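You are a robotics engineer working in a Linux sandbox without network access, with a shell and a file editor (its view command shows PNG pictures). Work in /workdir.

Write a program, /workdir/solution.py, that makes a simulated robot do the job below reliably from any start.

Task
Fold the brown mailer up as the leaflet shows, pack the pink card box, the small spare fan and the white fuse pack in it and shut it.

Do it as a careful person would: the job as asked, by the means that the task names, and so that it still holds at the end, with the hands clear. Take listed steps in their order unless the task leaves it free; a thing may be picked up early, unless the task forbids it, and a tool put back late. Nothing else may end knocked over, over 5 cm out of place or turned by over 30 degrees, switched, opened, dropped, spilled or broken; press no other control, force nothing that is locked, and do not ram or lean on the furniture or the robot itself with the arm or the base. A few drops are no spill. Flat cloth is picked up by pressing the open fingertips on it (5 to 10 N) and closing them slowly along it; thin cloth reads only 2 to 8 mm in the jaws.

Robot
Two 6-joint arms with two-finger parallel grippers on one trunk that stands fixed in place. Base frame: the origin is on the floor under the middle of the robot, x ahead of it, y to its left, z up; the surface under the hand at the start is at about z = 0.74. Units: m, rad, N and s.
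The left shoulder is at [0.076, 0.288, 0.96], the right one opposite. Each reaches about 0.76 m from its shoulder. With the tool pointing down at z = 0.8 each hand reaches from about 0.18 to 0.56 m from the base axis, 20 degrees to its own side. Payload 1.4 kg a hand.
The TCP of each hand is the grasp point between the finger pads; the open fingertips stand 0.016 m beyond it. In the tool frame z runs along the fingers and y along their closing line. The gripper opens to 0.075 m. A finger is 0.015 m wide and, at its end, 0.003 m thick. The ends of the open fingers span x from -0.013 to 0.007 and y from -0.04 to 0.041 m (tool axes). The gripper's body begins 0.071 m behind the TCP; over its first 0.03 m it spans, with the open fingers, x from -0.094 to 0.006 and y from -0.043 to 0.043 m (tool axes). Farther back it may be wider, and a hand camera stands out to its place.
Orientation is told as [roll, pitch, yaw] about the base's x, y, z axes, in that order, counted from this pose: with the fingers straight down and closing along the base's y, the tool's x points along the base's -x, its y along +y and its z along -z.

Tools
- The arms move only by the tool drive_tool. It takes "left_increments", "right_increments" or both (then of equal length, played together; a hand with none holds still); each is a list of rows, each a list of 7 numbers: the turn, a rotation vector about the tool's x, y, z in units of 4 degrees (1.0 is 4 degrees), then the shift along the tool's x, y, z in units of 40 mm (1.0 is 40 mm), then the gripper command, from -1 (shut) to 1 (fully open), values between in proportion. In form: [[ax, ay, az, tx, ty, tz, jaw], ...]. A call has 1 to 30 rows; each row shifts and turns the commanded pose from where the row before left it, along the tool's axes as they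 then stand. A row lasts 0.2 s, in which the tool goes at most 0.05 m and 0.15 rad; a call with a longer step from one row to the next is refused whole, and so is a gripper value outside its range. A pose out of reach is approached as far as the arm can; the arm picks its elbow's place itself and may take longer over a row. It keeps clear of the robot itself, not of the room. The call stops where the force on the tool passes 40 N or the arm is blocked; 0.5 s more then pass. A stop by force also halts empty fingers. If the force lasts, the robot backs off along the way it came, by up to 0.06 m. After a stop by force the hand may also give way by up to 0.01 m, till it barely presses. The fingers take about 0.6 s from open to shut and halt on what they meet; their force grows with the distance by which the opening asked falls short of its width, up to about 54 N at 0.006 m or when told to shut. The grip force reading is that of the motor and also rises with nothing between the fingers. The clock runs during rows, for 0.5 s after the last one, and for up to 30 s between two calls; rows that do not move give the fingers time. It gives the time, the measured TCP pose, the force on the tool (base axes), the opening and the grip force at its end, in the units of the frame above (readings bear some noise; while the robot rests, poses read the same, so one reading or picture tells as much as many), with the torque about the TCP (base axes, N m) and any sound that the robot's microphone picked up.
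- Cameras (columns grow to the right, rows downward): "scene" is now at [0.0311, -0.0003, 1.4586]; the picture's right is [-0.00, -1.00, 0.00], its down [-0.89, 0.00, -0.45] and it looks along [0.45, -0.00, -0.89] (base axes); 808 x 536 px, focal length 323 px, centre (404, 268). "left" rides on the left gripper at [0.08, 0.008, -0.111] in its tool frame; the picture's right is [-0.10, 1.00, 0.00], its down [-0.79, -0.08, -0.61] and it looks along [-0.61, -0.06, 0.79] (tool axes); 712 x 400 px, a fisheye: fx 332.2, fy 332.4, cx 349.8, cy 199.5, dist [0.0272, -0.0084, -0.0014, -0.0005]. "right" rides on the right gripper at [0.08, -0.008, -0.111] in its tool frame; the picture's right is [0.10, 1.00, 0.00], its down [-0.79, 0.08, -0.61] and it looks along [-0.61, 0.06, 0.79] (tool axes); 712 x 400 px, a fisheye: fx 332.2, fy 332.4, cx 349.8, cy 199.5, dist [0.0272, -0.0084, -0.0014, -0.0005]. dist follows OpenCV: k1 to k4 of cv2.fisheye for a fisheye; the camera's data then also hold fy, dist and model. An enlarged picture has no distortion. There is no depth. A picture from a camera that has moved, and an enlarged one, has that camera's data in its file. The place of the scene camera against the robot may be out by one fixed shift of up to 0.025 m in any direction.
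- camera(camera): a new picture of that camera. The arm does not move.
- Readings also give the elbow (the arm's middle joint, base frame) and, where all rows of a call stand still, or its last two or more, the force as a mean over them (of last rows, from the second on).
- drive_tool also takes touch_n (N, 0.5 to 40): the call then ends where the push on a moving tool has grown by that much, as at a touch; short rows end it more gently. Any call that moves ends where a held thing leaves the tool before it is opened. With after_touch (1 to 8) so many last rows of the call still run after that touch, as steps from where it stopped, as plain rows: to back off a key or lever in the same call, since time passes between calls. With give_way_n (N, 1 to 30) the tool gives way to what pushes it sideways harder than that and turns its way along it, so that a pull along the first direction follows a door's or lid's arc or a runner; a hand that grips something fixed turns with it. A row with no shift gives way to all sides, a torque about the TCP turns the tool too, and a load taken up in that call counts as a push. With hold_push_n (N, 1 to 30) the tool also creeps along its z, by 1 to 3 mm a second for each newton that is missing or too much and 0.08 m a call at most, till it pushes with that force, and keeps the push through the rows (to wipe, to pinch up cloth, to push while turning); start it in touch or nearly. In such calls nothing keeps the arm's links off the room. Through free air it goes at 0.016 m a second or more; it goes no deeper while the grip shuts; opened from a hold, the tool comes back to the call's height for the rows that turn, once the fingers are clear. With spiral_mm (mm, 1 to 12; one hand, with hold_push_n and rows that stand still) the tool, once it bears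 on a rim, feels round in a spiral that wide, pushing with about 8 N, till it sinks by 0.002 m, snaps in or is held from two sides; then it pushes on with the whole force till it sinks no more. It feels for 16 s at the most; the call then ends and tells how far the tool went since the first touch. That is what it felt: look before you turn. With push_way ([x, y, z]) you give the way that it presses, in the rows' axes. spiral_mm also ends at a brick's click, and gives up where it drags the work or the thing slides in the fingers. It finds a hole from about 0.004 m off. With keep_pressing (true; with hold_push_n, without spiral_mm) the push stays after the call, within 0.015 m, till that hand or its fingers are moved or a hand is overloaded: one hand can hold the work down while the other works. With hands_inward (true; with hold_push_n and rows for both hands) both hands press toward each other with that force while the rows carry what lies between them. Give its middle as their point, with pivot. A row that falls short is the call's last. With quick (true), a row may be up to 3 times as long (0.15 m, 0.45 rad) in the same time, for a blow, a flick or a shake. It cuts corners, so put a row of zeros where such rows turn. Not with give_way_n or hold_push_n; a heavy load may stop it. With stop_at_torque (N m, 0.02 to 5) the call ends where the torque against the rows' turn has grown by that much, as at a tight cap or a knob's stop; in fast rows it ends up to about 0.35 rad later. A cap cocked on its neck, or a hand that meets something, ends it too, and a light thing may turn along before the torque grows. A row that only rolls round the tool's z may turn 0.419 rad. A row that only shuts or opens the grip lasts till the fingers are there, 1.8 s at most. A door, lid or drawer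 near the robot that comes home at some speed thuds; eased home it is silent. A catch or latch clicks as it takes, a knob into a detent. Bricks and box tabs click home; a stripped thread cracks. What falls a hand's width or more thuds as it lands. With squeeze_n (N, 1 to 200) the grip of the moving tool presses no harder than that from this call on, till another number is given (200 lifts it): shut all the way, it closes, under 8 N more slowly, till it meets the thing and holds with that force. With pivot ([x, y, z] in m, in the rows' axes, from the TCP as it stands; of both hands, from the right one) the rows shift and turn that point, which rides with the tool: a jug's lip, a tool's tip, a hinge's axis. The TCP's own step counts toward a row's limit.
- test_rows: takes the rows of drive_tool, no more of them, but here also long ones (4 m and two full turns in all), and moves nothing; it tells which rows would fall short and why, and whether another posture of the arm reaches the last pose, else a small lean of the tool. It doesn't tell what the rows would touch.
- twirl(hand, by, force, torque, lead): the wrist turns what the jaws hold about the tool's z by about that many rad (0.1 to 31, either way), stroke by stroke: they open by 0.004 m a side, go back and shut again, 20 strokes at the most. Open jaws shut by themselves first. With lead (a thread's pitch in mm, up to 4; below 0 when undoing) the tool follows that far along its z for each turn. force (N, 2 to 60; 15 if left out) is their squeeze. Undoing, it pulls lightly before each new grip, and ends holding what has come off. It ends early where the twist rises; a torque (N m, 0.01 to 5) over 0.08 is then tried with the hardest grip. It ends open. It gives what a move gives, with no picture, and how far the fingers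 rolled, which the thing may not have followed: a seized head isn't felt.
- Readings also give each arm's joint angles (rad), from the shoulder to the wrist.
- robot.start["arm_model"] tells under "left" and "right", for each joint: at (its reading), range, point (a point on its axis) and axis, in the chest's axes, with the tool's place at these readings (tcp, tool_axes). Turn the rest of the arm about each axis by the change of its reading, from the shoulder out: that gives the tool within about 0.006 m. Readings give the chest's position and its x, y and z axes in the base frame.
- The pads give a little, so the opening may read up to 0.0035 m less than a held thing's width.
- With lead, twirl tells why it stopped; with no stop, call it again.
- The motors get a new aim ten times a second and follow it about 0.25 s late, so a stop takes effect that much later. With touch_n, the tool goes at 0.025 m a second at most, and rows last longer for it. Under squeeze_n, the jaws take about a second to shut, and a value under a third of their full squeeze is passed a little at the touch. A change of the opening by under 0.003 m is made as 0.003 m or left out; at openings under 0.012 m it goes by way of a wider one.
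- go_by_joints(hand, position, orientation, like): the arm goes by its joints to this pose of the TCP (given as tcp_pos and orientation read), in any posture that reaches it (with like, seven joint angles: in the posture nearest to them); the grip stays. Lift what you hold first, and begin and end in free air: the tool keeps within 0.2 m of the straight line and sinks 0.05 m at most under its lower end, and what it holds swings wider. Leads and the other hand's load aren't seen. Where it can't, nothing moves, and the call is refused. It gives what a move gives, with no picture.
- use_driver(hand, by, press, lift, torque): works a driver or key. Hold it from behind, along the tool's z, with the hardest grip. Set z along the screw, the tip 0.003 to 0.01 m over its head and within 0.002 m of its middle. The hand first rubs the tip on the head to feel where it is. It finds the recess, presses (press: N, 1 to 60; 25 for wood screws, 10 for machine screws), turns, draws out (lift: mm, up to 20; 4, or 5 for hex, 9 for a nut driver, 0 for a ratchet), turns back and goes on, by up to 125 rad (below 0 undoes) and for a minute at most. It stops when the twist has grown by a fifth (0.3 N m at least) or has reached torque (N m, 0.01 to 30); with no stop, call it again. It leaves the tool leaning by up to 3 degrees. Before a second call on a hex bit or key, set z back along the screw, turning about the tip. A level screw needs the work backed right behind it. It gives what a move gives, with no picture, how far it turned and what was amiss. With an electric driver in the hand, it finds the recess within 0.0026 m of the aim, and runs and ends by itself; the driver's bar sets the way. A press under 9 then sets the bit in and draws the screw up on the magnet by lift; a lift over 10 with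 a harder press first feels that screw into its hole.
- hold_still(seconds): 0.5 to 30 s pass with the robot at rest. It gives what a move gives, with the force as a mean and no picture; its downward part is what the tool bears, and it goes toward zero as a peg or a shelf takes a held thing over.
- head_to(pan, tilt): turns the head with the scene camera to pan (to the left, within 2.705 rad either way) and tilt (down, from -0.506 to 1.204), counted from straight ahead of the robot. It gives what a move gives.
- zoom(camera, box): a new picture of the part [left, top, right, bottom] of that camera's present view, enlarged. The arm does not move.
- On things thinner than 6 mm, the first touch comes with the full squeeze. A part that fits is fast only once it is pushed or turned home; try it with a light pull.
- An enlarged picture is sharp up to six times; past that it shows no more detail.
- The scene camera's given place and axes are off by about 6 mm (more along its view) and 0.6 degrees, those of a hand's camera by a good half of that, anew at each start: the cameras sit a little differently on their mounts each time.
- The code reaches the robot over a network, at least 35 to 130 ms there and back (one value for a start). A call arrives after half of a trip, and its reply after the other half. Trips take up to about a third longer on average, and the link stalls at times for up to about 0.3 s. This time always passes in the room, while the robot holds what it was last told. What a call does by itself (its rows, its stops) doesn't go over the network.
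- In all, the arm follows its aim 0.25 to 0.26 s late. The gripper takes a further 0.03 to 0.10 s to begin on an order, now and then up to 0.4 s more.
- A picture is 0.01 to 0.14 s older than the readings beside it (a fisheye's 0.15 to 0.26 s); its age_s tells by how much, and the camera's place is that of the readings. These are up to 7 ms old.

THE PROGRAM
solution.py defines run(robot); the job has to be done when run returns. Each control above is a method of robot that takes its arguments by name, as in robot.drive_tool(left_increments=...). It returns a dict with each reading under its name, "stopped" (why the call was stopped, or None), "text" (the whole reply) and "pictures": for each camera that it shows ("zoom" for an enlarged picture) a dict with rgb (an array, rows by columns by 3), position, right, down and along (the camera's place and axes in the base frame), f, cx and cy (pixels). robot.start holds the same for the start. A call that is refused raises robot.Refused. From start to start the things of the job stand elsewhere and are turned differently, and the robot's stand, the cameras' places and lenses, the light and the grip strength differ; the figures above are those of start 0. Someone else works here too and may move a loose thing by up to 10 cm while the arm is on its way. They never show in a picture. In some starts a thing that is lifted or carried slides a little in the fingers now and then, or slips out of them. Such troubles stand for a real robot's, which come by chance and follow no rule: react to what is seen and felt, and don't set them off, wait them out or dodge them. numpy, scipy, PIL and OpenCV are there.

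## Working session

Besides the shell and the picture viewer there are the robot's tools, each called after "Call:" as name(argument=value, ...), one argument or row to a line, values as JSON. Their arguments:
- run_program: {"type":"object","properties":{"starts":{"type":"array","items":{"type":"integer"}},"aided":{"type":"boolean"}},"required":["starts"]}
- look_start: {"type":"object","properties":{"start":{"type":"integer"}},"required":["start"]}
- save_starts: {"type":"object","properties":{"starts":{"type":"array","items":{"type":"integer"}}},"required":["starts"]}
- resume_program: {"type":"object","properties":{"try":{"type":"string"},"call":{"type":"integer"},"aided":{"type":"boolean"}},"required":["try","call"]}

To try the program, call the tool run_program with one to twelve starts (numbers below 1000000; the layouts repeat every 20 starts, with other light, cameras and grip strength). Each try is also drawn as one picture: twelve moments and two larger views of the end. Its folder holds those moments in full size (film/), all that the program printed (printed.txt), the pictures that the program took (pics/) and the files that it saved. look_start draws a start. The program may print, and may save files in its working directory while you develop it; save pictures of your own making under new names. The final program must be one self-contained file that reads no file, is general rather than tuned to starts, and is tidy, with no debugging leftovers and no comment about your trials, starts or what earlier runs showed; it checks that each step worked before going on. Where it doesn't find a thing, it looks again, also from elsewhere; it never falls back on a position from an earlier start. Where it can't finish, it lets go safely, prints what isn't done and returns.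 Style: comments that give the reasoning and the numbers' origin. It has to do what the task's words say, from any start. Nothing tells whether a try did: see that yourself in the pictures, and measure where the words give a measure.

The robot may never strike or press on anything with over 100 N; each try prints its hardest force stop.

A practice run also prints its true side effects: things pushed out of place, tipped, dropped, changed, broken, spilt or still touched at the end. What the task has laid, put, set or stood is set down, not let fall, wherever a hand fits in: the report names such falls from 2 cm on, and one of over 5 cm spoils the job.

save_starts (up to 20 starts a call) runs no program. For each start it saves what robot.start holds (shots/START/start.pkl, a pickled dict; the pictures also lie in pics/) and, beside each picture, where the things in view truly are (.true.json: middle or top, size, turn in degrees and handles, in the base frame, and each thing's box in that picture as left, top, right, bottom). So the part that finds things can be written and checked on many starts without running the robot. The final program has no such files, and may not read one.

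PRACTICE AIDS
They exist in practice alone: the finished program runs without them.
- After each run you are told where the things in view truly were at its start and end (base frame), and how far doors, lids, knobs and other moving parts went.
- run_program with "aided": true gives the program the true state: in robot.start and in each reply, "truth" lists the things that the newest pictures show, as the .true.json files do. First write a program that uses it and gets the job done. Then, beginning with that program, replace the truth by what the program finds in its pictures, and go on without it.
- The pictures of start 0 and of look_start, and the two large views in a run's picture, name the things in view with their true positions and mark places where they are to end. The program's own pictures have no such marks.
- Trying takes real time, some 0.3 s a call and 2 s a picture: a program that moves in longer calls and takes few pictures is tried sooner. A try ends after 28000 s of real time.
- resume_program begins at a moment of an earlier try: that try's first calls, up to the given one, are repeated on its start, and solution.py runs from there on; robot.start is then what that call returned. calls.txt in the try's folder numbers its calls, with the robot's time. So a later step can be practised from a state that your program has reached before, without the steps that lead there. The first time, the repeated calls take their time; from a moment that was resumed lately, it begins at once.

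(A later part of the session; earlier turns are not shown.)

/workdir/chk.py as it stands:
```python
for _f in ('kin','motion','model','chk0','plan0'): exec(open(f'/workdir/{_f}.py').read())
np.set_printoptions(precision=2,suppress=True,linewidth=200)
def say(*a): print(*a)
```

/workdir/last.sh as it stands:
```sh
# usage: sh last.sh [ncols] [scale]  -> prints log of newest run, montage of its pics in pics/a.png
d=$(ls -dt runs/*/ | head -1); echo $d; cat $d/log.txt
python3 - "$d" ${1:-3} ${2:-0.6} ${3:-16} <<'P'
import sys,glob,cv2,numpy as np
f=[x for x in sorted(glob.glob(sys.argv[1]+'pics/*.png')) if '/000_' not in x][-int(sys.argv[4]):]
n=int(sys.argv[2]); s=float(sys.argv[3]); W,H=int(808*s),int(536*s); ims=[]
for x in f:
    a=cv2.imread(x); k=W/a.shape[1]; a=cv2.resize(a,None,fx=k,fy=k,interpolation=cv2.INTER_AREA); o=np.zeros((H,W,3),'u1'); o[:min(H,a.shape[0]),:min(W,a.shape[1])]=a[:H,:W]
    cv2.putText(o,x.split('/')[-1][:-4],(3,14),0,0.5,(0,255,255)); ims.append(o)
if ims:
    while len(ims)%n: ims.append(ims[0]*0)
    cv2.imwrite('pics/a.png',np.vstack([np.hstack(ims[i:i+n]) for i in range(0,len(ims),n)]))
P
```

```bash
cd /workdir && cat steps.py
```

```text
GRIP_U = 55
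def worker(s): return 'right' if s > 0 else 'left'
def holder(s): return 'left' if s > 0 else 'right'
def fold_front(b, box, top=146):
    H, W = 'left', 'right'
    b.move(box, {H: [dict(p=(-55, 55, 60), R=axes((0.95, 0, -1), y=(0, 1, 0)), gap=75, joints=True), dict(p=(-55, 55, 10)), dict(p=(-55, 55, 2), step=3), dict(F=(0, 0, -20))]})
    R = axes((-0.45, sind(17), -cosd(17)), x=(1, 0, 0)); f = np.sign(-R[1, 1])
    def at(a, k=1):
        v, z = (-46-62.5*cosd(a), -16+62.5*sind(a)) if a < 73 else (-51.5-46*cosd(a), 46*sind(a))
        return dict(p=(50, v, z), F=k*vec(0, 3*max(sind(a), a < 90), 3*cosd(a)), step=4, f=f)
    b.move(box, {W: [dict(p=(50, -125, 50), R=R, gap=75, f=f, joints=True), dict(p=(50, -125, -14), step=8), dict(p=(50, -110, -14), F=(0, 4, 0), step=3)]+[at(a) for a in range(5, top+1, 5)]})
    b.rep('top'); b.wait(10); b.rep('held')
    b.move(box, {W: [at(a, 0) for a in range(top-6, 60, -8)]+[dict(p=(50, -100, 100))]})
    b.move(box, {H: [dict(F=(0, 0, 0)), dict(by=(-30, 0, 100))]}); b.rep('front')
def grip_R(s, lean=40): return axes((s*sind(lean), 0, -cosd(lean)), x=(-s, 0, 0))
def front_grip(s, lean, tilt=0, z=0):
    Q = rx(rad(tilt)); o = vec(0, -51.5, 0)
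    return dict(p=o+Q@vec(-GRIP_U*s, 0, 32)+[0, 0, z], R=Q@grip_R(s, lean))
def take_front(b, box, s, lean=40):
    g = front_grip(s, lean)
    b.move(box, {holder(s): [dict(p=g['p']-g['R'][:, 2]*75, R=g['R'], gap=45, joints=True), dict(g, step=10), dict(gap=-5, n=5)]})
def lean_tool(az, tilt, roll, s=1):
    R = rz(rad(az))@ry(rad(tilt))@np.diag([1., -1, -1])@rz(rad(roll))
    return R if s > 0 else np.diag([-1., 1, 1])@R@np.diag([1., -1, 1])
def carry(b, s, box, to, lean=40):
    b.move(box, {holder(s): [dict(front_grip(s, lean, 15, 25), F=(0, 0, 0), step=8), dict(front_grip(s, lean, 15, 25), frame=to, step=12), dict(front_grip(s, lean), frame=to, step=5)]})
def crease_back(b, box, lean, top=64):
    R = lean_tool(45, 32, 70)
    b.move(box, {'right': [dict(p=(70, 76, 50), R=R, gap=0, joints=True), dict(p=(50, 76, 12)), dict(p=(50, 76, 4), step=3), dict(F=(0, 0, -9))]})
    def at(a, F=0):
        g = front_grip(1, lean, -a/8); g['p'] = g['p']+103*vec(0, 1-cosd(a), sind(a))
        return dict(g, F=F*vec(0, sind(a), cosd(a)), step=8)
    b.move(box, {'left': [at(a, 1.5) for a in np.linspace(0, top, 13)[1:]]}); b.wait(6); b.rep('beta')
    b.move(box, {'left': [at(a) for a in np.linspace(top, 30, 7)[1:]]})
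    b.move(box, {'right': [dict(F=(0, 0, 0)), dict(by=(30, 0, 45)), dict(by=(110, -10, 30))]}); b.park('right')
    b.move(box, {'left': [at(a) for a in range(25, -1, -5)]}); b.rep('lowered')
def lid_grip(back, lid=0):
    R, t = frames(dict(back=back, lid=lid))['lid']
    return dict(p=R@[60, 180, 0]+t, R=R@axes((-cosd(40), -sind(40), 0), x=(sind(40), -cosd(40), 0)))
def let_go(b, h, back=80):
    a = b.arms[h]; b.move(WORLD, {h: [dict(F=(0, 0, 0)), dict(gap=45, n=5), dict(by=-a.goal[1][:, 2]*back)]}); b.park(h)
def held_box(b, s):
    arm = b.arms[holder(s)]; tip = arm.tip(); n = arm.actual()[1][:, 1]; n = n*np.sign(n@(arm.goal[1]@grip_R(s).T)[:, 1]) if 0 else n*grip_R(s)[1, 1]
    v = vec(n[0], n[1], 0)/np.hypot(n[0], n[1]); u = np.cross(v, (0, 0, 1)); up = np.cross(u, n)
    hinge = tip-up*(tip[2]-TABLE-CARD/2)/up[2]
    return Frame(hinge+51.5*v+GRIP_U*s*u-[0, 0, CARD/2], np.c_[u, v, (0, 0, 1)])
def sweep(b, h, frame, at, stops, force, most, extra=lambda a: np.zeros(3), f=0, tag=''):
    """follow the arc at(a) from stop to stop; the push along it is learnt from the lag"""
    def way(a): d = at(a+.5)['p']-at(a-.5)['p']; return d/np.linalg.norm(d)
    for a0, a1 in zip(stops, stops[1:]):
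        n = max(2, int(abs(a1-a0)/4))
        b.move(frame, {h: [dict(at(a), F=force*way(a)+extra(a), step=8) for a in np.linspace(a0, a1, n+1)[1:]]})
        more, lag = b.arms[h].shortfall(frame.R@way(a1), f); b.rep(f'{tag} {a1} f{force:.1f} lag{lag:.0f}')
        force = np.clip(force+0.8*more, 0, most)
    return force
def fold_back(b, a0, lean, top=160):
    b.move(held_box(b, 1), {'left': [dict(front_grip(1, lean, 22), F=(0, 0, -12))]}); box = held_box(b, 1)
    g = lid_grip(a0)
    b.move(box, {'right': [dict(p=g['p']-g['R'][:, 2]*70, R=g['R'], gap=70, joints=True), dict(g, step=10), dict(gap=-5, n=5)]}); b.rep('lid pinched', 'right', frame=box)
    def lid(a): return np.interp(a, (25, 60, 95, 160), (0, -5, -8, -62))
    def at(a): return lid_grip(a, lid(a))
    def extra(a): return -np.interp(a, (25, 55), (0, 4))*vec(0, cosd(a), sind(a))
    F = sweep(b, 'right', box, at, (a0, 45, 62, 80, 98, 110, 122, 134, 145, 153, top, top, top), 1, 14, extra, tag='back')
    b.look(); b.wait(10); b.rep('held', 'right', frame=box)
    b.move(box, {'right': [dict(lid_grip(a, l), F=(0, 0, 0), step=8) for a, l in ((145, -52), (130, -40), (115, -25), (100, -5), (90, 8))]}); b.wait(4)
    b.move(box, {'right': [dict(lid_grip(90, -12), step=8)]}); let_go(b, 'right', 70); b.look(); b.rep('released')
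def mirror(s, p): return vec(s*p[0], p[1], p[2])
def press_down(b, s, lean, tilt=5):
    b.move(held_box(b, s), {holder(s): [dict(front_grip(s, lean, tilt), F=(0, 0, -12))]}); return held_box(b, s)
EARS = {'bear': ((6, 60, 60), (-36, 60, 88)), 'fear': ((-25, 48, 75), (16, 50, 25))}
def fold_ear(b, s, box, ear, ang, top=156, hold=5):
    h = worker(s); sv = 1 if ear == 'bear' else -1
    def at(a, F=0):
        R = lean_tool(*[np.interp(a, (0, 160), k) for k in zip(*EARS[ear])])
        Q, t = frames({**ang, ear+'R': a})[ear+'R']; n = -Q[:, 2]
        p = Q@[85+35, sv*(51.5+25), 0]+t+n*(6.3*abs(n@R[:, 0])+3*abs(n@R[:, 1])+CARD/2)
        return dict(p=mirror(s, p), R=R if s > 0 else np.diag([-1., 1, 1])@R@np.diag([1., -1, 1]), F=mirror(s, -F*n), step=6)
    g = at(-32 if ear == 'bear' else -18)
    b.move(box, {h: [dict(p=g['p']-60*g['R'][:, 2], R=g['R'], gap=0, joints=True), g]})
    b.move(box, {h: [at(a, 1) for a in np.linspace(-12, top, 18)]}); b.rep(ear+' top', h, frame=box); b.wait(hold); b.rep('held')
    g = at(60)
    b.move(box, {h: [at(a) for a in np.linspace(top-10, 60, 8)]+[dict(by=-70*g['R'][:, 2]+[0, 0, 30])]}); b.rep(ear)
def side_tool(s, lean, pitch=22):
    return ry(rad(s*lean))@rx(rad(pitch))@axes((0, 0, -1), x=(0, -1, 0))
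def roll_side(b, s, hold):
    h, H = worker(s), holder(s); box = hold.box()
    def upper(outer, total, r=37):
        top = min(0.85*total, 85); return on(dict(outerR=outer, topR=top, innerR=total-top), 'innerR', 158.1+r, 0, -2.9)
    R = side_tool(s, 60); p = mirror(s, upper(20, 0))
    b.move(box, {h: [dict(p=p+[s*70, 0, 25], R=R, gap=0, f=s, joints=True)]})
    b.move(box, {H: [dict(hold.tipped, F=(0, 0, 0), step=8)]}); b.rep('lifted')
    b.move(box, {h: [dict(p=p+[s*40, 0, 0], f=s), dict(p=p, step=10)]})
    box = hold.set_down(box); b.rep('on finger', h, frame=box)
    b.move(box, {h: [dict(p=mirror(s, upper(a, 0)), f=s, gap=np.interp(a, (45, 90), (0, 70)), F=vec(-s*sind(a), 0, cosd(a)), step=8) for a in range(25, 91, 5)]}); b.rep('up')
    def at(total):
        p = upper(90, total, np.interp(total, (110, 160), (37, 54))); d = p-[92, 0, np.interp(total, (110, 160), (31, 12))]
        lean = np.clip(np.degrees(np.arctan2(d[2], -d[0])), 0, 60)
        return dict(p=mirror(s, p), R=side_tool(s, lean), gap=min(np.hypot(d[0], d[2])-3, 70), f=s, F=(-s, 0, -1.5), step=6)
    for a0, a1 in ((10, 50), (60, 90), (100, 130), (140, 160)):
        b.move(box, {h: [at(a) for a in range(a0, a1+1, 10)]}); b.rep(f'roll {a1}', h, frame=box, f=s)
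    return seat_tab(b, s, box)
def seat_tab(b, s, box):
    h = worker(s); b.sounds.clear()
    def rep(t): b.rep(f"{t} {b.reply[h+'_gripper_force']}", h, frame=box)
    b.move(box, {h: [dict(p=(s*91, 0, 12), R=side_tool(s, 0), gap=26, f=-s, F=(0, 0, -2.5), step=4)]}); rep('ready')
    for squeeze in (14, 20, 28):
        b.move(box, {h: [dict(gap=-5, n=8, f=0, p=(s*85, 0, 14), F=(0, 0, 0))]}, squeeze_n=squeeze); rep('pinched')
        if b.arms[h].opening < 10.5: break
    for F in (14, 18, 22, 26, 30):
        b.move(box, {h: [dict(p=(s*85, 0, 10), F=(0, 0, -F), n=3)]}); rep(f'press {F}')
        if b.sounds: break
    b.move(box, {h: [dict(F=(0, 0, 0)), dict(gap=26, n=4)]}); rep('opened')
    b.move(box, {h: [dict(p=(s*85, -15, 90))]}, squeeze_n=200); b.rep('side')
    return box
class FrontHold:
    def __init__(self, b, lean):
        self.b, self.hand = b, 'left'; self.down = front_grip(1, lean, 3)
        self.tipped = front_grip(1, lean, 25, 40); self.tipped['R'] = ry(rad(-12))@self.tipped['R']
    def box(self): return held_box(self.b, 1)
    def set_down(self, box):
        self.b.move(box, {self.hand: [dict(self.down, step=6), dict(F=(0, 0, -12))]}); return self.box()
class SideHold(FrontHold):
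    def __init__(self, b, s, box):
        self.b, self.s, self.hand = b, s, worker(s); R = side_tool(s, 0); p = vec(85*s, 0, 30)
        self.down = dict(p=p, R=R); self.tipped = dict(p=p+[0, 0, 12], R=ry(rad(13*s))@R)
        b.move(box, {self.hand: [dict(p=p+[0, -20, 55], R=R, gap=36, joints=True), dict(self.down, step=10), dict(gap=-5, n=5)]})
        self.v = box.local(b.arms[self.hand].tip())[1]
    def box(self):
        arm = self.b.arms[self.hand]; n = -arm.actual()[1][:, 1]; u = vec(n[0], n[1], 0)/np.hypot(n[0], n[1]); v = np.cross((0, 0, 1), u)
        o = arm.tip()-85.2*self.s*u-self.v*v; o[2] = TABLE; return Frame(o, np.c_[u, v, (0, 0, 1)])
    def carry(self, to):
        up = dict(p=self.down['p']+[0, 0, 12], R=self.down['R'])
        self.b.move(self.box(), {self.hand: [dict(up, F=(0, 0, 0), step=6), dict(up, frame=to, step=12)]}); return self.set_down(to)
def right_back_wall(b, s, box, back):
    def at(a): return dict(p=mirror(s, on(dict(back=a, bearR=90), 'bearR', 85+30, 51.5+32)), R=rx(rad(a-75))@side_tool(s, 0, 15), step=6)
    g = at(back); h = worker(s)
    b.move(box, {h: [dict(p=g['p']-60*g['R'][:, 2], R=g['R'], gap=36, joints=True), dict(g, step=10), dict(gap=-5, n=5)]}, squeeze_n=8)
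    b.move(box, {h: [at(a) for a in np.linspace(back, 96, 5)]}); b.rep('upright', h, frame=box)
    b.move(box, {h: [dict(gap=36, n=4), dict(by=(0, -25, 60))]}, squeeze_n=200); b.rep('righted')
def flip(s, R): return R if s > 0 else np.diag([-1., 1, 1])@R@np.diag([1., -1, 1])
def tuck_grip(s, lid, tuck, slant=30, side=1):
    R, t = frames(dict(back=89, lid=lid, tuck=tuck))['tuck']
    return dict(p=mirror(s, R@[26, 214.1+20, 0]+t), R=flip(s, R@axes((-cosd(slant), -sind(slant), 0), x=side*vec(sind(slant), -cosd(slant), 0))))
def ridge_grip(s, lid, tuck, slant=52, like=None):
    """the front fingertip on the tuck, the other on the lid"""
    def tips(lid, tuck):
        ang = dict(back=89, lid=lid, tuck=tuck); return on(ang, 'lid', 20, 214.1-35, -CARD/2), on(ang, 'tuck', 20, 214.1+36, -CARD/2)
    A, B = tips(*(like or (lid, tuck))); gap = np.linalg.norm(B-A)
    y = (B-A)/gap; inward = np.cross((1, 0, 0), y); z = cosd(slant)*inward-[sind(slant), 0, 0]
    return dict(p=mirror(s, tips(lid, tuck)[1]+1.5*y-6.3*sind(slant)*inward), R=flip(s, axes(z, y=y)), gap=75 if like else gap-1, f=s, step=6)
def fold_wing(b, s, box, lid, top=156):
    h = worker(s)
    def at(a):
        R = lean_tool(*[np.interp(a, (0, 160), k) for k in ((-6, -46), (74, 50), (88, -5))])
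        Q, t = frames(dict(back=89, lid=np.interp(a, (0, 15, 70, 130), (lid, -3, -3, -20)), wingR=a))['wingR']; n = -Q[:, 2]
        p = Q@[77+42, 114.4+50, 0]+t+n*(6.3*abs(n@R[:, 0])+3*abs(n@R[:, 1])+CARD/2)
        return dict(p=mirror(s, p), R=flip(s, R), step=6)
    g = at(-30); travel(b, h, box, dict(p=g['p']-60*g['R'][:, 2], R=g['R'], gap=0)); b.move(box, {h: [g, at(0)]})
    sweep(b, h, box, at, (0, 30, 60, 90, 120, 140, top), 1.5, 4, tag='wing')
    b.wait(5); b.rep('held'); g = at(60)
    b.move(box, {h: [dict(at(a), F=(0, 0, 0)) for a in np.linspace(top-10, 60, 8)]+[dict(by=-70*g['R'][:, 2]+[0, 0, 20])]}); b.rep('wing')
def crease_tuck(b, s, box, lid, top=122):
    h = worker(s); g = tuck_grip(s, lid, 0, 60)
    def at(a): return dict(tuck_grip(s, np.interp(a, (50, top), (-15, -39)), a, 60), F=(0, np.interp(a, (0, 20, top), (0, -0.5, -1.5)), -4.5), step=8)
    travel(b, h, box, dict(p=g['p']-55*g['R'][:, 2], R=g['R'], gap=60)); b.move(box, {h: [dict(g, step=10), dict(gap=-5, n=5)]}); b.rep('tuck pinched', h, frame=box)
    for a0, a1 in ((0, 30), (40, top)):
        b.move(box, {h: [at(a) for a in np.linspace(a0, a1, 6)]}); b.rep(f'tuck {a1}', h, frame=box)
    b.wait(5); g = tuck_grip(s, -17, 72, 60)
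    b.move(box, {h: [dict(at(100), F=(0, 0, -2)), dict(g, F=(0, 0, 0)), dict(gap=40, n=4), dict(by=-55*g['R'][:, 2])]}); b.rep('tuck')
def shut_lid(b, s, box, lid, tuck):
    h = worker(s)
    def bend(t): return ridge_grip(s, np.interp(t, (tuck, 105), (lid, lid+14)), t, like=(-5, 112))
    g = bend(tuck); travel(b, h, box, dict(g, p=g['p']+[0, 8, 45])); b.move(box, {h: [g]}); b.snap(h); b.rep('on tuck', h, frame=box, f=s)
    sweep(b, h, box, bend, (tuck, 92, 104, 112), 1, 4, extra=lambda t: vec(0, 0, -0.7), f=s, tag='bend'); b.snap(h); b.rep('bent', h, frame=box, f=s)
    def at(l, t): return dict(ridge_grip(s, l, t), F=(0, 2*sind(l)*cosd(l), -2.5))
    for L in ([(lid+14, 112)]*3, [(12, 112), (20, 112), (30, 112)], [(40, 116), (48, 120)], [(57, 120), (65, 120)]):
        b.move(box, {h: [at(*e) for e in L]}); b.snap(h); b.rep(f'lid {L[-1]}', h, frame=box, f=s)
    b.mark('tucked')
    R = flip(s, axes((-sind(45), 0, -cosd(45)), y=(0, -1, 0)))
    def press(l, F): return dict(p=mirror(s, on(dict(back=89, lid=l), 'lid', 20, 214.1-33, -CARD/2-4.5)), R=R, f=-s, gap=75, F=(0, 0, -F), step=5)
    b.move(box, {h: [press(67, 1)]}); b.snap(h); b.rep('tuck free', h, frame=box, f=-s)
    b.move(box, {h: [press(l, 2) for l in (72, 78, 84, 90)]}); b.rep('down', h, frame=box, f=-s)
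    b.move(box, {h: [press(93, 8)]}); b.rep('pressed', h, frame=box, f=-s); b.wait(8)
    b.move(box, {h: [dict(F=(0, 0, 0)), dict(by=(s*20, 0, 70), step=10)]}); b.rep('shut')
```

```bash
cd /workdir && cat exp.py; echo ------; cat exp_close.py; echo -----; cat d1.py sim.py; cat runs/054*/log.txt
```

```text
def first(b):
    b.park(); b.look(); box=b.box
    R=axes((0,0.35,-1),y=(-1,0,0))
    b.move(box,{h:[dict(p=(-s*170,62,60),R=R,gap=0,joints=True),dict(p=(-s*170,62,10)),dict(p=(-s*170,62,0),step=3),dict(p=(-s*170,-38,0),step=6),dict(p=(-s*170,-30,60))] for h,s in SIDE.items()})
    b.rep('pushed'); fold_front(b,b.box); b.park('right')
    take_front(b,b.box,1,20); b.rep('pinched','left')
    P1=on_table(392,0,-105); P2=on_table(420,55,-127)
    carry(b,1,b.box,P1,20); crease_back(b,P1,20); carry(b,1,P1,P2,20); b.rep('P2'); b.mark('P2')
def second(b):
    fold_back(b,b.ang['back'],20)
    P3=on_table(455,30,-100); carry(b,1,held_box(b,1),P3,20); b.mark('walls')
def ears(b,s,lean=20):
    box=press_down(b,s,lean); b.look(); b.rep('down'); ang=dict(front=85,back=b.ang['back'],lid=-12)
    fold_ear(b,s,box,'bear',ang); b.look(); fold_ear(b,s,box,'fear',ang); b.look(); b.rep('ears'); return box
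def left_side(b,box):
    hold=SideHold(b,1,box); b.rep('taken','right'); let_go(b,'left'); box=hold.carry(on_table(450,-30,-80)); b.look(); b.rep('held R','right'); say(box.origin); ang=dict(front=87,back=85,lid=-18)
    box=b.box; hold.v=box.local(b.arms['right'].tip())[1]
    fold_ear(b,-1,box,'bear',ang,158); b.look(); fold_ear(b,-1,box,'fear',ang); b.look(); b.mark('earsL')
    roll_side(b,-1,hold); b.park('left'); let_go(b,'right'); b.look(); b.rep('end'); b.mark('tray')
def drag(b,s,box,P):
    b.move(box,{holder(s):[dict(front_grip(s,20,0,6),F=(0,0,0),step=6),dict(front_grip(s,20,0,6),frame=P,step=10),dict(front_grip(s,20),frame=P)]})
def wings(b):
    for s,P in ((-1,on_table(450,-10,-72)),(1,on_table(450,10,-108))):
        b.look(); box=b.box; take_front(b,box,s,20); drag(b,s,box,P)
        b.box=box=press_down(b,s,20,0); b.look(); b.rep('held'); say(box.origin)
        fold_wing(b,s,box,b.ang['lid']); b.park(worker(s))
        if s>0: drag(b,s,held_box(b,s),on_table(440,-15,-136))
        let_go(b,holder(s)); b.box=P; b.rep('wing done')
    b.mark('wings')
def close(b):
    b.look(); crease_tuck(b,1,b.box,b.ang['lid']); b.look(); b.rep('creased'); b.mark('creased')
    shut_lid(b,1,b.box,b.ang['lid'],b.ang.get('tuck',55)); b.park(); b.wait(5); b.look(); b.rep('end')
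def run(robot):
    b=resumed(robot,7); close(b)
------
def first(b):
    b.park(); b.look(); box=b.box
    R=axes((0,0.35,-1),y=(-1,0,0))
    b.move(box,{h:[dict(p=(-s*170,62,60),R=R,gap=0,joints=True),dict(p=(-s*170,62,10)),dict(p=(-s*170,62,0),step=3),dict(p=(-s*170,-38,0),step=6),dict(p=(-s*170,-30,60))] for h,s in SIDE.items()})
    b.rep('pushed'); fold_front(b,b.box); b.park('right')
    take_front(b,b.box,1,20); b.rep('pinched','left')
    P1=on_table(392,0,-105); P2=on_table(420,55,-127)
    carry(b,1,b.box,P1,20); crease_back(b,P1,20); carry(b,1,P1,P2,20); b.rep('P2'); b.mark('P2')
def second(b):
    fold_back(b,b.ang['back'],20)
    P3=on_table(455,30,-100); carry(b,1,held_box(b,1),P3,20); b.mark('walls')
def ears(b,s,lean=20):
    box=press_down(b,s,lean); b.look(); b.rep('down'); ang=dict(front=85,back=b.ang['back'],lid=-12)
    fold_ear(b,s,box,'bear',ang); b.look(); fold_ear(b,s,box,'fear',ang); b.look(); b.rep('ears'); return box
def left_side(b,box):
    hold=SideHold(b,1,box); b.rep('taken','right'); let_go(b,'left'); box=hold.carry(on_table(450,-30,-80)); b.look(); b.rep('held R','right'); say(box.origin); ang=dict(front=87,back=85,lid=-18)
    box=b.box; hold.v=box.local(b.arms['right'].tip())[1]
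    fold_ear(b,-1,box,'bear',ang,158); b.look(); fold_ear(b,-1,box,'fear',ang); b.look(); b.mark('earsL')
    roll_side(b,-1,hold); b.park('left'); let_go(b,'right'); b.look(); b.rep('end'); b.mark('tray')
def drag(b,s,box,P):
    b.move(box,{holder(s):[dict(front_grip(s,20,0,6),F=(0,0,0),step=6),dict(front_grip(s,20,0,6),frame=P,step=10),dict(front_grip(s,20),frame=P)]})
def wings(b):
    for s,P in ((-1,on_table(450,-10,-72)),(1,on_table(450,10,-108))):
        b.look(); box=b.box; take_front(b,box,s,20); drag(b,s,box,P)
        box=press_down(b,s,20,0); b.look(); b.rep('held'); say(box.origin)
        fold_wing(b,s,box); b.park(worker(s))
        if s>0: drag(b,s,held_box(b,s),on_table(440,-15,-136))
        let_go(b,holder(s)); b.box=P; b.rep('wing done')
    b.mark('wings')
def close(b):
    b.look(); crease_tuck(b,1,b.box,b.ang['lid']); b.look(); b.rep('creased'); b.mark('creased')
    shut_lid(b,1,b.box,b.ang['lid'],b.ang.get('tuck',55)); b.park(); b.wait(5); b.look(); b.rep('end')
def run(robot):
    b=resumed(robot,7); wings(b); close(b)
-----
from sim import *
exec(open('exp.py').read())
TRAY=dict(back=89,front=89,outerR=90,topR=90,innerR=90,outerL=90,topL=90,innerL=90,fearR=90,bearR=90,fearL=90,bearL=90)
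def resumed(r,s):
    global b
    b=Dummy(3); b.box=P=on_table(439,-12,-136); b.ang=dict(TRAY,wingL=90,wingR=90,lid=-17); return b
def mark(s,n):
    s.rep(n); s.ang.update(tuck=70,lid=-18)
Dummy.mark=mark
run(None); print([(t,k,round(v)) for t,c in b.res for k,v in c.items() if v<15])
from chk import *
exec(open('/workdir/steps.py').read())
def say(*a): print(*a)
def DEBUG(b,paths): pass
class Dummy(Body):
    """kinematic dry run: collects least margins per tag"""
    def __init__(s,every=2,full=True):
        st={}
        for h in SIDE: st.update({h+'_tcp_pos':[0.25,0.42*SIDE[h],0.95],h+'_orientation':[0,0,0],h+'_opening':0.075,h+'_force':[0,0,0]})
        s.arms={h:Arm(h,st) for h in SIDE}; s.res=[]; s.cur={}; s.every=every; s.full=full; s.ang={}; s.sounds=[]; s.reply=__import__('collections').defaultdict(float)
    def put(s,h,frame,p,R,gap=0,f=0):
        a=s.arms[h]; Rw=frame.R@R; a.goal=(frame.point(p)-Rw@tip_offset(f,gap),Rw); a.gap=gap
    def move(s,frame,ways,step=20,**o):
        paths={h:s.arms[h].plan(w,frame,step) for h,w in ways.items()}; n=max(map(len,paths.values()))
        for k in sorted(set(list(range(0,n,s.every))+[n-1])):
            S={}
            for h in SIDE:
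                e=paths[h][min(k,len(paths[h])-1)] if h in paths else (*s.arms[h].goal,s.arms[h].gap); q=inverse(h,*e[:2]); m=np.degrees(margin(q))
                s.low('j'+h[0],m)
                if s.full and m>-10: S[h]=spheres(h,q,max(e[2],0)); s.low('stand'+h[0],stand(S[h])); s.low('table'+h[0],(S[h][2*NF:,2]-S[h][2*NF:,3]).min()-TABLE)
            if len(S)==2: s.low('hands',sgap(S['left'],S['right']))
        for h,p in paths.items(): a=s.arms[h]; a.goal=a.measured=p[-1][:2]; a.opening=max(0,p[-1][2]); a.gap=p[-1][2]; a.push=p[-1][3]
    def low(s,k,v): s.cur[k]=min(s.cur.get(k,1e9),v)
    def rep(s,tag,*a,**k): s.res.append((tag,s.cur)); s.cur={}
    def wait(s,t): pass
    def mark(s,n): s.rep(n)
    def look(s,*a,**k): pass
    def snap(s,*a): pass
    def park(s,*hs): s.move(WORLD,{h:[dict(p=(250,420*SIDE[h],934),R=DOWN,joints=True,F=(0,0,0))] for h in hs or SIDE})
    def worst(s):
        o={}
        for t,c in s.res+[('end',s.cur)]:
            for k,v in c.items():
                if k not in o or v<o[k][0]: o[k]=(v,t)
        return o
    def summary(s,n=4): return ' '.join(f'{k}:{v:.0f}@{t}' for k,(v,t) in sorted(s.worst().items(),key=lambda e:e[1][0])[:n])
    def score(s): return min(v for v,t in s.worst().values())
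tuck pinched r[26,88,176] g2 F[-1,0,-2] M=(439,-12,1,-136.0,0) fearR=90 innerR=98 topR=81 outerR=90 front=91 bearR=90 innerL=99 fearL=90 back=89 topL=81 wingR=91 outerL=90 bearL=89 wingL=88 lid=-17
tuck 30 r[27,65,180] g2 F[3,0,-5] M=(438,-13,1,-135.0,0) back=90 lid=-8 tuck=21
tuck 122 r[27,98,148] g2 F[0,0,-8] M=(439,-10,17,-137.0,19) lid=-11 tuck=114
tuck M=(436,-8,0,-136.0,0) front=90 lid=-16 tuck=66
creased 
MARK creased 527.7
on tuck r[20,56,187] g75 F[0,-1,-2] 
bend 92 f1.0 lag-5 back=91 lid=8 tuck=67
bend 104 f0.2 lag-0 lid=13 tuck=72
bend 112 f0.1 lag9 
bent r[19,21,166] g75 F[-1,1,-4] 
lid (-1.6999999999999993, 112) r[19,17,163] g41 F[1,0,-4] lid=14 tuck=85
lid (30, 112) r[20,-29,131] g41 F[0,1,-3] lid=47
lid (48, 120) r[21,-36,96] g38 F[-2,0,-3] M=(448,-19,0,-134.0,0) wingL=89 lid=66 tuck=78
lid (65, 120) r[24,-41,66] g38 F[0,0,-5] M=(450,-22,0,-133.0,0) lid=76 tuck=79
MARK tucked 552.5
tuck free r[17,-3,96] g75 F[0,0,1] M=(451,-22,1,-133.0,0) lid=70 tuck=66
down r[21,-9,74] g75 F[-3,-1,-8] M=(451,-22,0,-133.0,0) front=91 lid=85 tuck=54
pressed r[22,-9,71] g75 F[-5,0,-14] lid=86 tuck=46
shut M=(451,-21,0,-133.0,0) wingL=88 lid=53 tuck=53
end 
```

```bash
cd /workdir && ls runs/054*/ runs/054*/pics pics start0 start0/pics; sh last.sh 3 0.6 9 >/dev/null; cat shots/0/pics/000_scene.true.json | head -c 3500
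```

```text
pics:
a.png
all.png
rect.png

runs/054_start7/:
calls.txt
ck_creased.pkl
ck_tucked.pkl
film
film.png
log.txt
pics
printed.txt
solution.py

runs/054_start7/pics:
216_zoom.json
216_zoom.png
224_zoom.json
224_zoom.png
230_right.json
230_right.png
234_right.json
234_right.png
236_right.json
236_right.png
238_right.json
238_right.png
240_right.json
240_right.png
242_right.json
242_right.png
245_right.json
245_right.png
253_zoom.json
253_zoom.png

start0:
pics

start0/pics:
000_left.json
000_left.png
000_right.json
000_right.png
000_scene.json
000_scene.png
{"time_s": 0.0, "things": [{"name": "brown mailer", "centre": [0.323, -0.016, 0.741], "size": [0.176, 0.103, 0.003], "yaw": -94.0, "tilt": 0, "foot_top_z": [0.74, 0.743], "box": [372, 270, 449, 315]}, {"name": "pink card box", "centre": [0.43, -0.286, 0.748], "size": [0.07, 0.045, 0.016], "yaw": 121.0, "tilt": 0, "foot_top_z": [0.74, 0.756], "box": [502, 236, 537, 265]}, {"name": "brown mailer inside", "top": [0.327, -0.016, 0.743], "size": [0.132, 0.076], "yaw": -94.0}, {"name": "small spare fan", "centre": [0.427, 0.31, 0.748], "size": [0.05, 0.05, 0.016], "yaw": -158.0, "tilt": 0, "foot_top_z": [0.74, 0.756], "box": [267, 240, 293, 265]}, {"name": "white fuse pack", "centre": [0.508, -0.228, 0.748], "size": [0.055, 0.032, 0.016], "yaw": 112.0, "tilt": 0, "foot_top_z": [0.74, 0.756], "box": [480, 215, 504, 234]}, {"name": "brown mailer right inner wall", "centre": [0.311, -0.204, 0.741], "handles": [[0.31, -0.228, 0.741]], "moves": "turns", "axis": [-1.0, 0.06, 0.0], "pivot": [0.313, -0.174, 0.741], "now": -0.0, "shut_open": [90.0, 0.0], "box": [478, 276, 507, 316]}, {"name": "brown mailer left outer wall", "centre": [0.331, 0.104, 0.741], "moves": "turns", "axis": [1.0, -0.06, 0.0], "pivot": [0.329, 0.072, 0.741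], "now": -0.0, "shut_open": [90.0, 0.0], "box": [344, 268, 376, 311]}, {"name": "brown mailer right wall top", "centre": [0.313, -0.171, 0.741], "moves": "turns", "axis": [-1.0, 0.06, 0.0], "pivot": [0.314, -0.167, 0.741], "now": -0.0, "shut_open": [90.0, 0.0], "box": [476, 276, 480, 316]}, {"name": "brown mailer left wall top", "centre": [0.333, 0.138, 0.741], "moves": "turns", "axis": [1.0, -0.06, 0.0], "pivot": [0.333, 0.135, 0.741], "now": -0.0, "shut_open": [90.0, 0.0], "box": [342, 269, 350, 307]}, {"name": "brown mailer left front ear", "centre": [0.249, 0.096, 0.741], "handles": [[0.254, 0.113, 0.741]], "moves": "turns", "axis": [1.0, -0.06, 0.0], "pivot": [0.245, 0.074, 0.741], "now": -0.0, "shut_open": [90.0, 0.0], "box": [350, 310, 373, 336]}, {"name": "brown mailer left back ear", "centre": [0.412, 0.086, 0.741], "handles": [[0.409, 0.103, 0.741]], "moves": "turns", "axis": [1.0, -0.06, 0.0], "pivot": [0.412, 0.063, 0.741], "now": 0.0, "shut_open": [90.0, 0.0], "box": [359, 248, 380, 269]}, {"name": "brown mailer right outer wall", "centre": [0.316, -0.136, 0.741], "moves": "turns", "axis": [-1.0, 0.06, 0.0], "pivot": [0.318, -0.104, 0.741], "now": -0.0, "shut_open": [90.0, 0.0], "box": [449, 273, 477, 317]}, {"name": "brown mailer left inner wall", "centre": [0.335, 0.172, 0.741], "handles": [[0.337, 0.196, 0.741]], "moves": "turns", "axis": [1.0, -0.06, 0.0], "pivot": [0.333, 0.142, 0.741], "now": -0.0, "shut_open": [90.0, 0.0], "box": [316, 269, 348, 307]}, {"name": "brown mailer right back ear", "centre": [0.398, -0.129, 0.741], "handles": [[0.393, -0.145, 0.741]], "moves": "turns", "axis": [-1.0, 0.06, 0.0], "pivot": [0.401, -0.106, 0.741], "now": 0.0, "shut_open": [90.0, 0.0], "box": [448, 252, 467, 274]}, {"name": "brown mailer front wall", "centre":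 [0.241, -0.011, 0.741], "moves": "turns", "axis": [0.06, 1.0, 0.0], "pivot": [0.272, -0.013, 0.741], "now": -0.0, "shut_open": [90.0, 0.0], "box": [370, 310, 448, 342]}, {"name": "brown mailer back wall", "centre": [0.406, -0.021, 0.741], "moves": "turns", "axis": [-0.06, -1.0, 0.0], "pivot": [0.375, -0.019, 0.741], "now": -0.0, "shut_open": [90.0, 0.0], "box": [378, 247, 448, 274]}]}
```

View /workdir/pics/a.png

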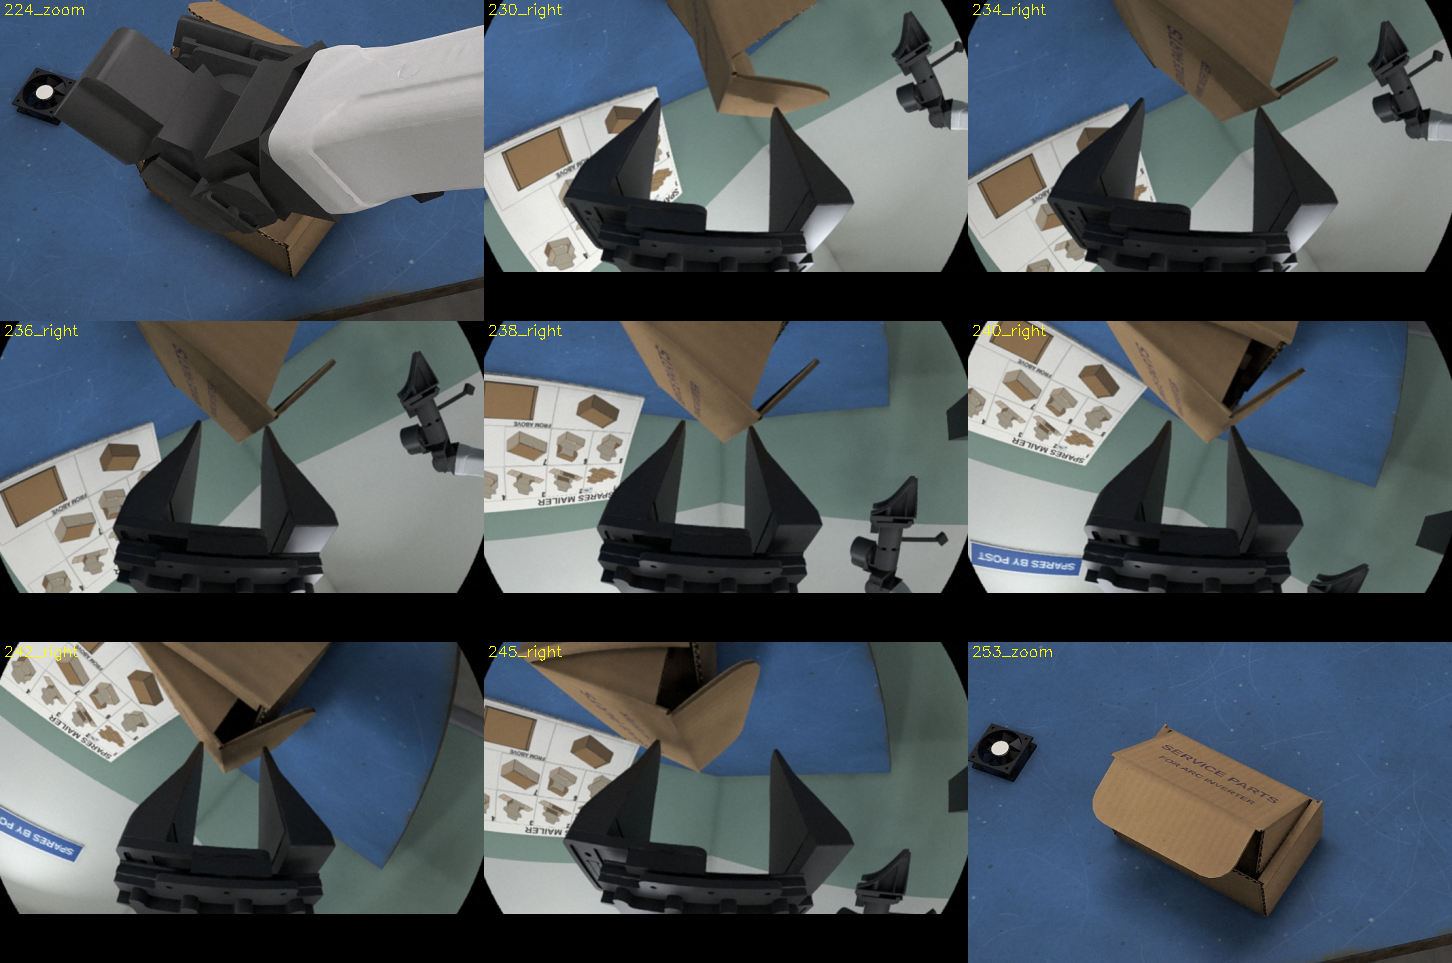

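View /workdir/start0/pics/000_scene.png

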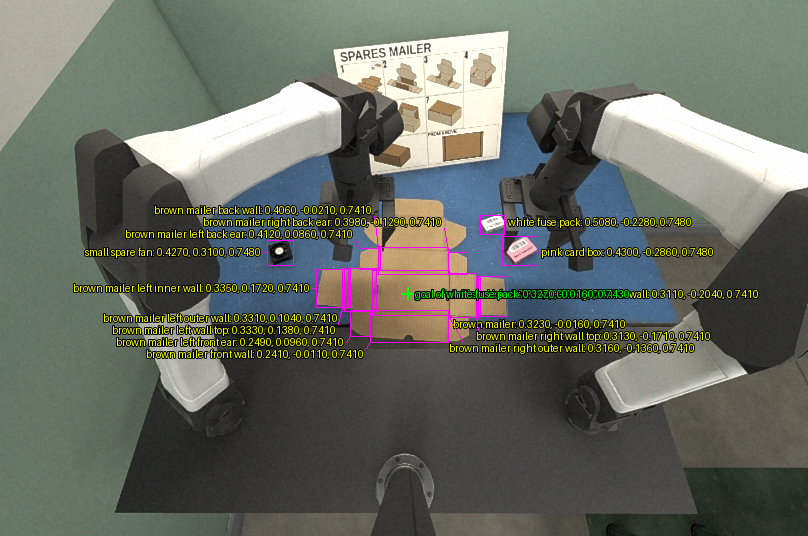

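```bash
cd /workdir && cat runs/053*/log.txt; grep -n -A16 "^def shut_lid" runs/053*/solution.py | cut -c1-260; cat runs/052*/log.txt | tail -22; grep -n -A14 "^def shut_lid" runs/052*/solution.py | cut -c1-260
```

```text
on tuck r[20,52,195] g75 F[3,-4,0] M=(444,-11,0,-135.0,0) fearR=90 innerR=98 topR=81 outerR=90 front=90 bearR=90 innerL=99 fearL=90 back=90 topL=81 wingR=91 outerL=90 bearL=89 wingL=88 lid=-11 tuck=51
bend 75 f1.0 lag-2 M=(443,-11,7,-135.0,8) back=91 lid=0
bend 95 f0.7 lag-1 M=(442,-9,15,-135.0,16) lid=-5
bend 112 f0.5 lag-5 M=(442,-9,16,-135.0,18)
bent r[21,17,150] g75 F[0,0,-1] 
lid (4, 112) r[26,18,140] g41 F[1,-3,0] M=(440,-9,16,-136.0,17) lid=-6
lid (30, 112) r[25,-12,123] g41 F[4,-1,0] M=(434,-2,31,-136.0,36) lid=-8
lid (48, 120) r[17,-11,113] g38 F[-2,-3,-9] M=(436,6,28,-136.0,32) lid=19
lid (65, 120) r[12,-10,106] g37 F[-3,-5,-11] M=(436,13,22,-137.0,25) lid=49
MARK tucked 547.0
tuck free r[25,-7,88] g75 F[0,0,3] M=(363,80,0,-153.0,0) lid=23 tuck=50
down r[22,-6,77] g75 F[-3,-3,-7] lid=30
pressed r[25,-6,73] g74 F[-5,-4,-15] lid=32
shut M=(361,85,0,-154.0,0) lid=23
end 
479:def shut_lid(b, s, box, lid, tuck):
480-    h = worker(s)
481-    def bend(t): return ridge_grip(s, np.interp(t, (tuck, 100), (lid, 4)), t, like=(4, 112))
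482-    g = bend(tuck-25); travel(b, h, box, dict(g, p=g['p']+[0, 15, 35])); b.move(box, {h: [g, bend(tuck)]}); b.snap(h); b.rep('on tuck', h, frame=box, f=s)
483-    sweep(b, h, box, bend, (tuck, 75, 95, 112), 1, 4, extra=lambda t: vec(0, 0, -0.5), f=s, tag='bend'); b.snap(h); b.rep('bent', h, frame=box, f=s)
484-    def at(l, t): return dict(ridge_grip(s, l, t), F=(0, 2*sind(l)*cosd(l), -2.5))
485-    for L in ([(4, 112)]*3, [(12, 112), (20, 112), (30, 112)], [(40, 116), (48, 120)], [(57, 120), (65, 120)]):
486-        b.move(box, {h: [at(*e) for e in L]}); b.snap(h); b.rep(f'lid {L[-1]}', h, frame=box, f=s)
487-    b.mark('tucked')
488-    R = flip(s, axes((-sind(45), 0, -cosd(45)), y=(0, -1, 0)))
489-    def press(l, F): return dict(p=mirror(s, on(dict(back=89, lid=l), 'lid', 20, 214.1-33, -CARD/2-4.5)), R=R, f=-s, gap=75, F=(0, 0, -F), step=5)
490-    b.move(box, {h: [press(67, 1)]}); b.snap(h); b.rep('tuck free', h, frame=box, f=-s)
491-    b.move(box, {h: [press(l, 2) for l in (72, 78, 84, 90)]}); b.rep('down', h, frame=box, f=-s)
492-    b.move(box, {h: [press(93, 8)]}); b.rep('pressed', h, frame=box, f=-s); b.wait(8)
493-    b.move(box, {h: [dict(F=(0, 0, 0)), dict(by=(s*20, 0, 70), step=10)]}); b.rep('shut')
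494-def first(b):
495-    b.park(); b.look(); box=b.box
wing 156 f0.6 lag-0 M=(447,12,0,-108.0,0) back=89 wingR=155
held M=(447,12,1,-108.0,0) bearR=89
wing wingR=91 lid=-17
wing done M=(439,-12,0,-136.0,0) front=91 bearR=90 topL=81
MARK wings 501.9
tuck pinched r[48,88,176] g2 F[0,-1,-4] M=(439,-12,1,-136.0,0)
tuck 30 r[49,60,182] g2 F[3,0,-4] M=(441,-15,1,-134.0,0) back=90 lid=-3 tuck=18
tuck 95 r[49,54,165] g2 F[-1,0,-5] M=(441,-12,5,-136.0,5) tuck=92
tuck M=(444,-11,0,-135.0,0) front=90 lid=-11 tuck=51
creased 
MARK creased 525.0
astride r[20,64,155] g75 F[2,-2,2] 
lid (0, 116) r[17,44,147] g37 F[2,-2,2] M=(443,-11,5,-135.0,5) back=91 lid=8
lid (30, 116) r[12,7,139] g37 F[1,-2,-2] M=(439,-5,23,-135.0,26) lid=10
lid (50, 116) r[9,-2,128] g37 F[-3,-2,-7] M=(439,-5,22,-135.0,25) lid=37
lid (65, 116) r[9,-11,114] g37 F[0,-1,-6] M=(439,-5,21,-135.0,24) wingL=89 lid=71
MARK tucked 546.7
tuck free r[18,-4,97] g75 F[-3,1,1] M=(443,-9,0,-135.0,0) wingL=88 lid=63 tuck=52
down r[17,-13,73] g75 F[1,0,-5] wingL=89 lid=86 tuck=51
pressed r[17,-14,71] g75 F[0,-1,-11] tuck=43
shut front=91 wingL=88 lid=53 tuck=44
end 
477:def shut_lid(b, s, box, lid, tuck, bent=116):
478-    h = worker(s)
479-    def at(l, t): return dict(ridge_grip(s, l, t, 52), step=6)
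480-    g = at(lid, tuck)
481-    travel(b, h, box, dict(p=g['p']-50*ridge_grip(s, lid, tuck, 0)['R'][:, 2], R=g['R'], gap=75)); b.move(box, {h: [dict(g, gap=75)]}); b.rep('astride', h, frame=box)
482-    for L in ([(lid+2, tuck+15), (lid+5, tuck+30), (-5, 100), (0, bent)], [(10, bent), (20, bent), (30, bent)], [(40, bent), (50, bent)], [(58, bent), (65, bent)]):
483-        b.move(box, {h: [at(*e) for e in L]}); b.rep(f'lid {L[-1]}', h, frame=box)
484-    b.look(); b.mark('tucked')
485-    f = 1 if b.arms[h].goal[1][:, 1]@box.R[:, 1] > 0 else -1
486-    R = flip(s, axes((-sind(45), 0, -cosd(45)), y=(0, f*s, 0)))
487-    def press(l, F): return dict(p=mirror(s, on(dict(back=89, lid=l), 'lid', 20, 214.1-33, -CARD/2-4.5)), R=R, f=f, gap=75, F=(0, 0, -F), step=5)
488-    b.move(box, {h: [press(67, 1)]}); b.rep('tuck free', h, frame=box, f=f)
489-    b.move(box, {h: [press(l, 2) for l in (72, 78, 84, 90)]}); b.rep('down', h, frame=box, f=f)
490-    b.move(box, {h: [press(93, 8)]}); b.rep('pressed', h, frame=box, f=f); b.wait(8)
491-    b.move(box, {h: [dict(F=(0, 0, 0)), dict(by=(s*20, 0, 70), step=10)]}); b.rep('shut')
```

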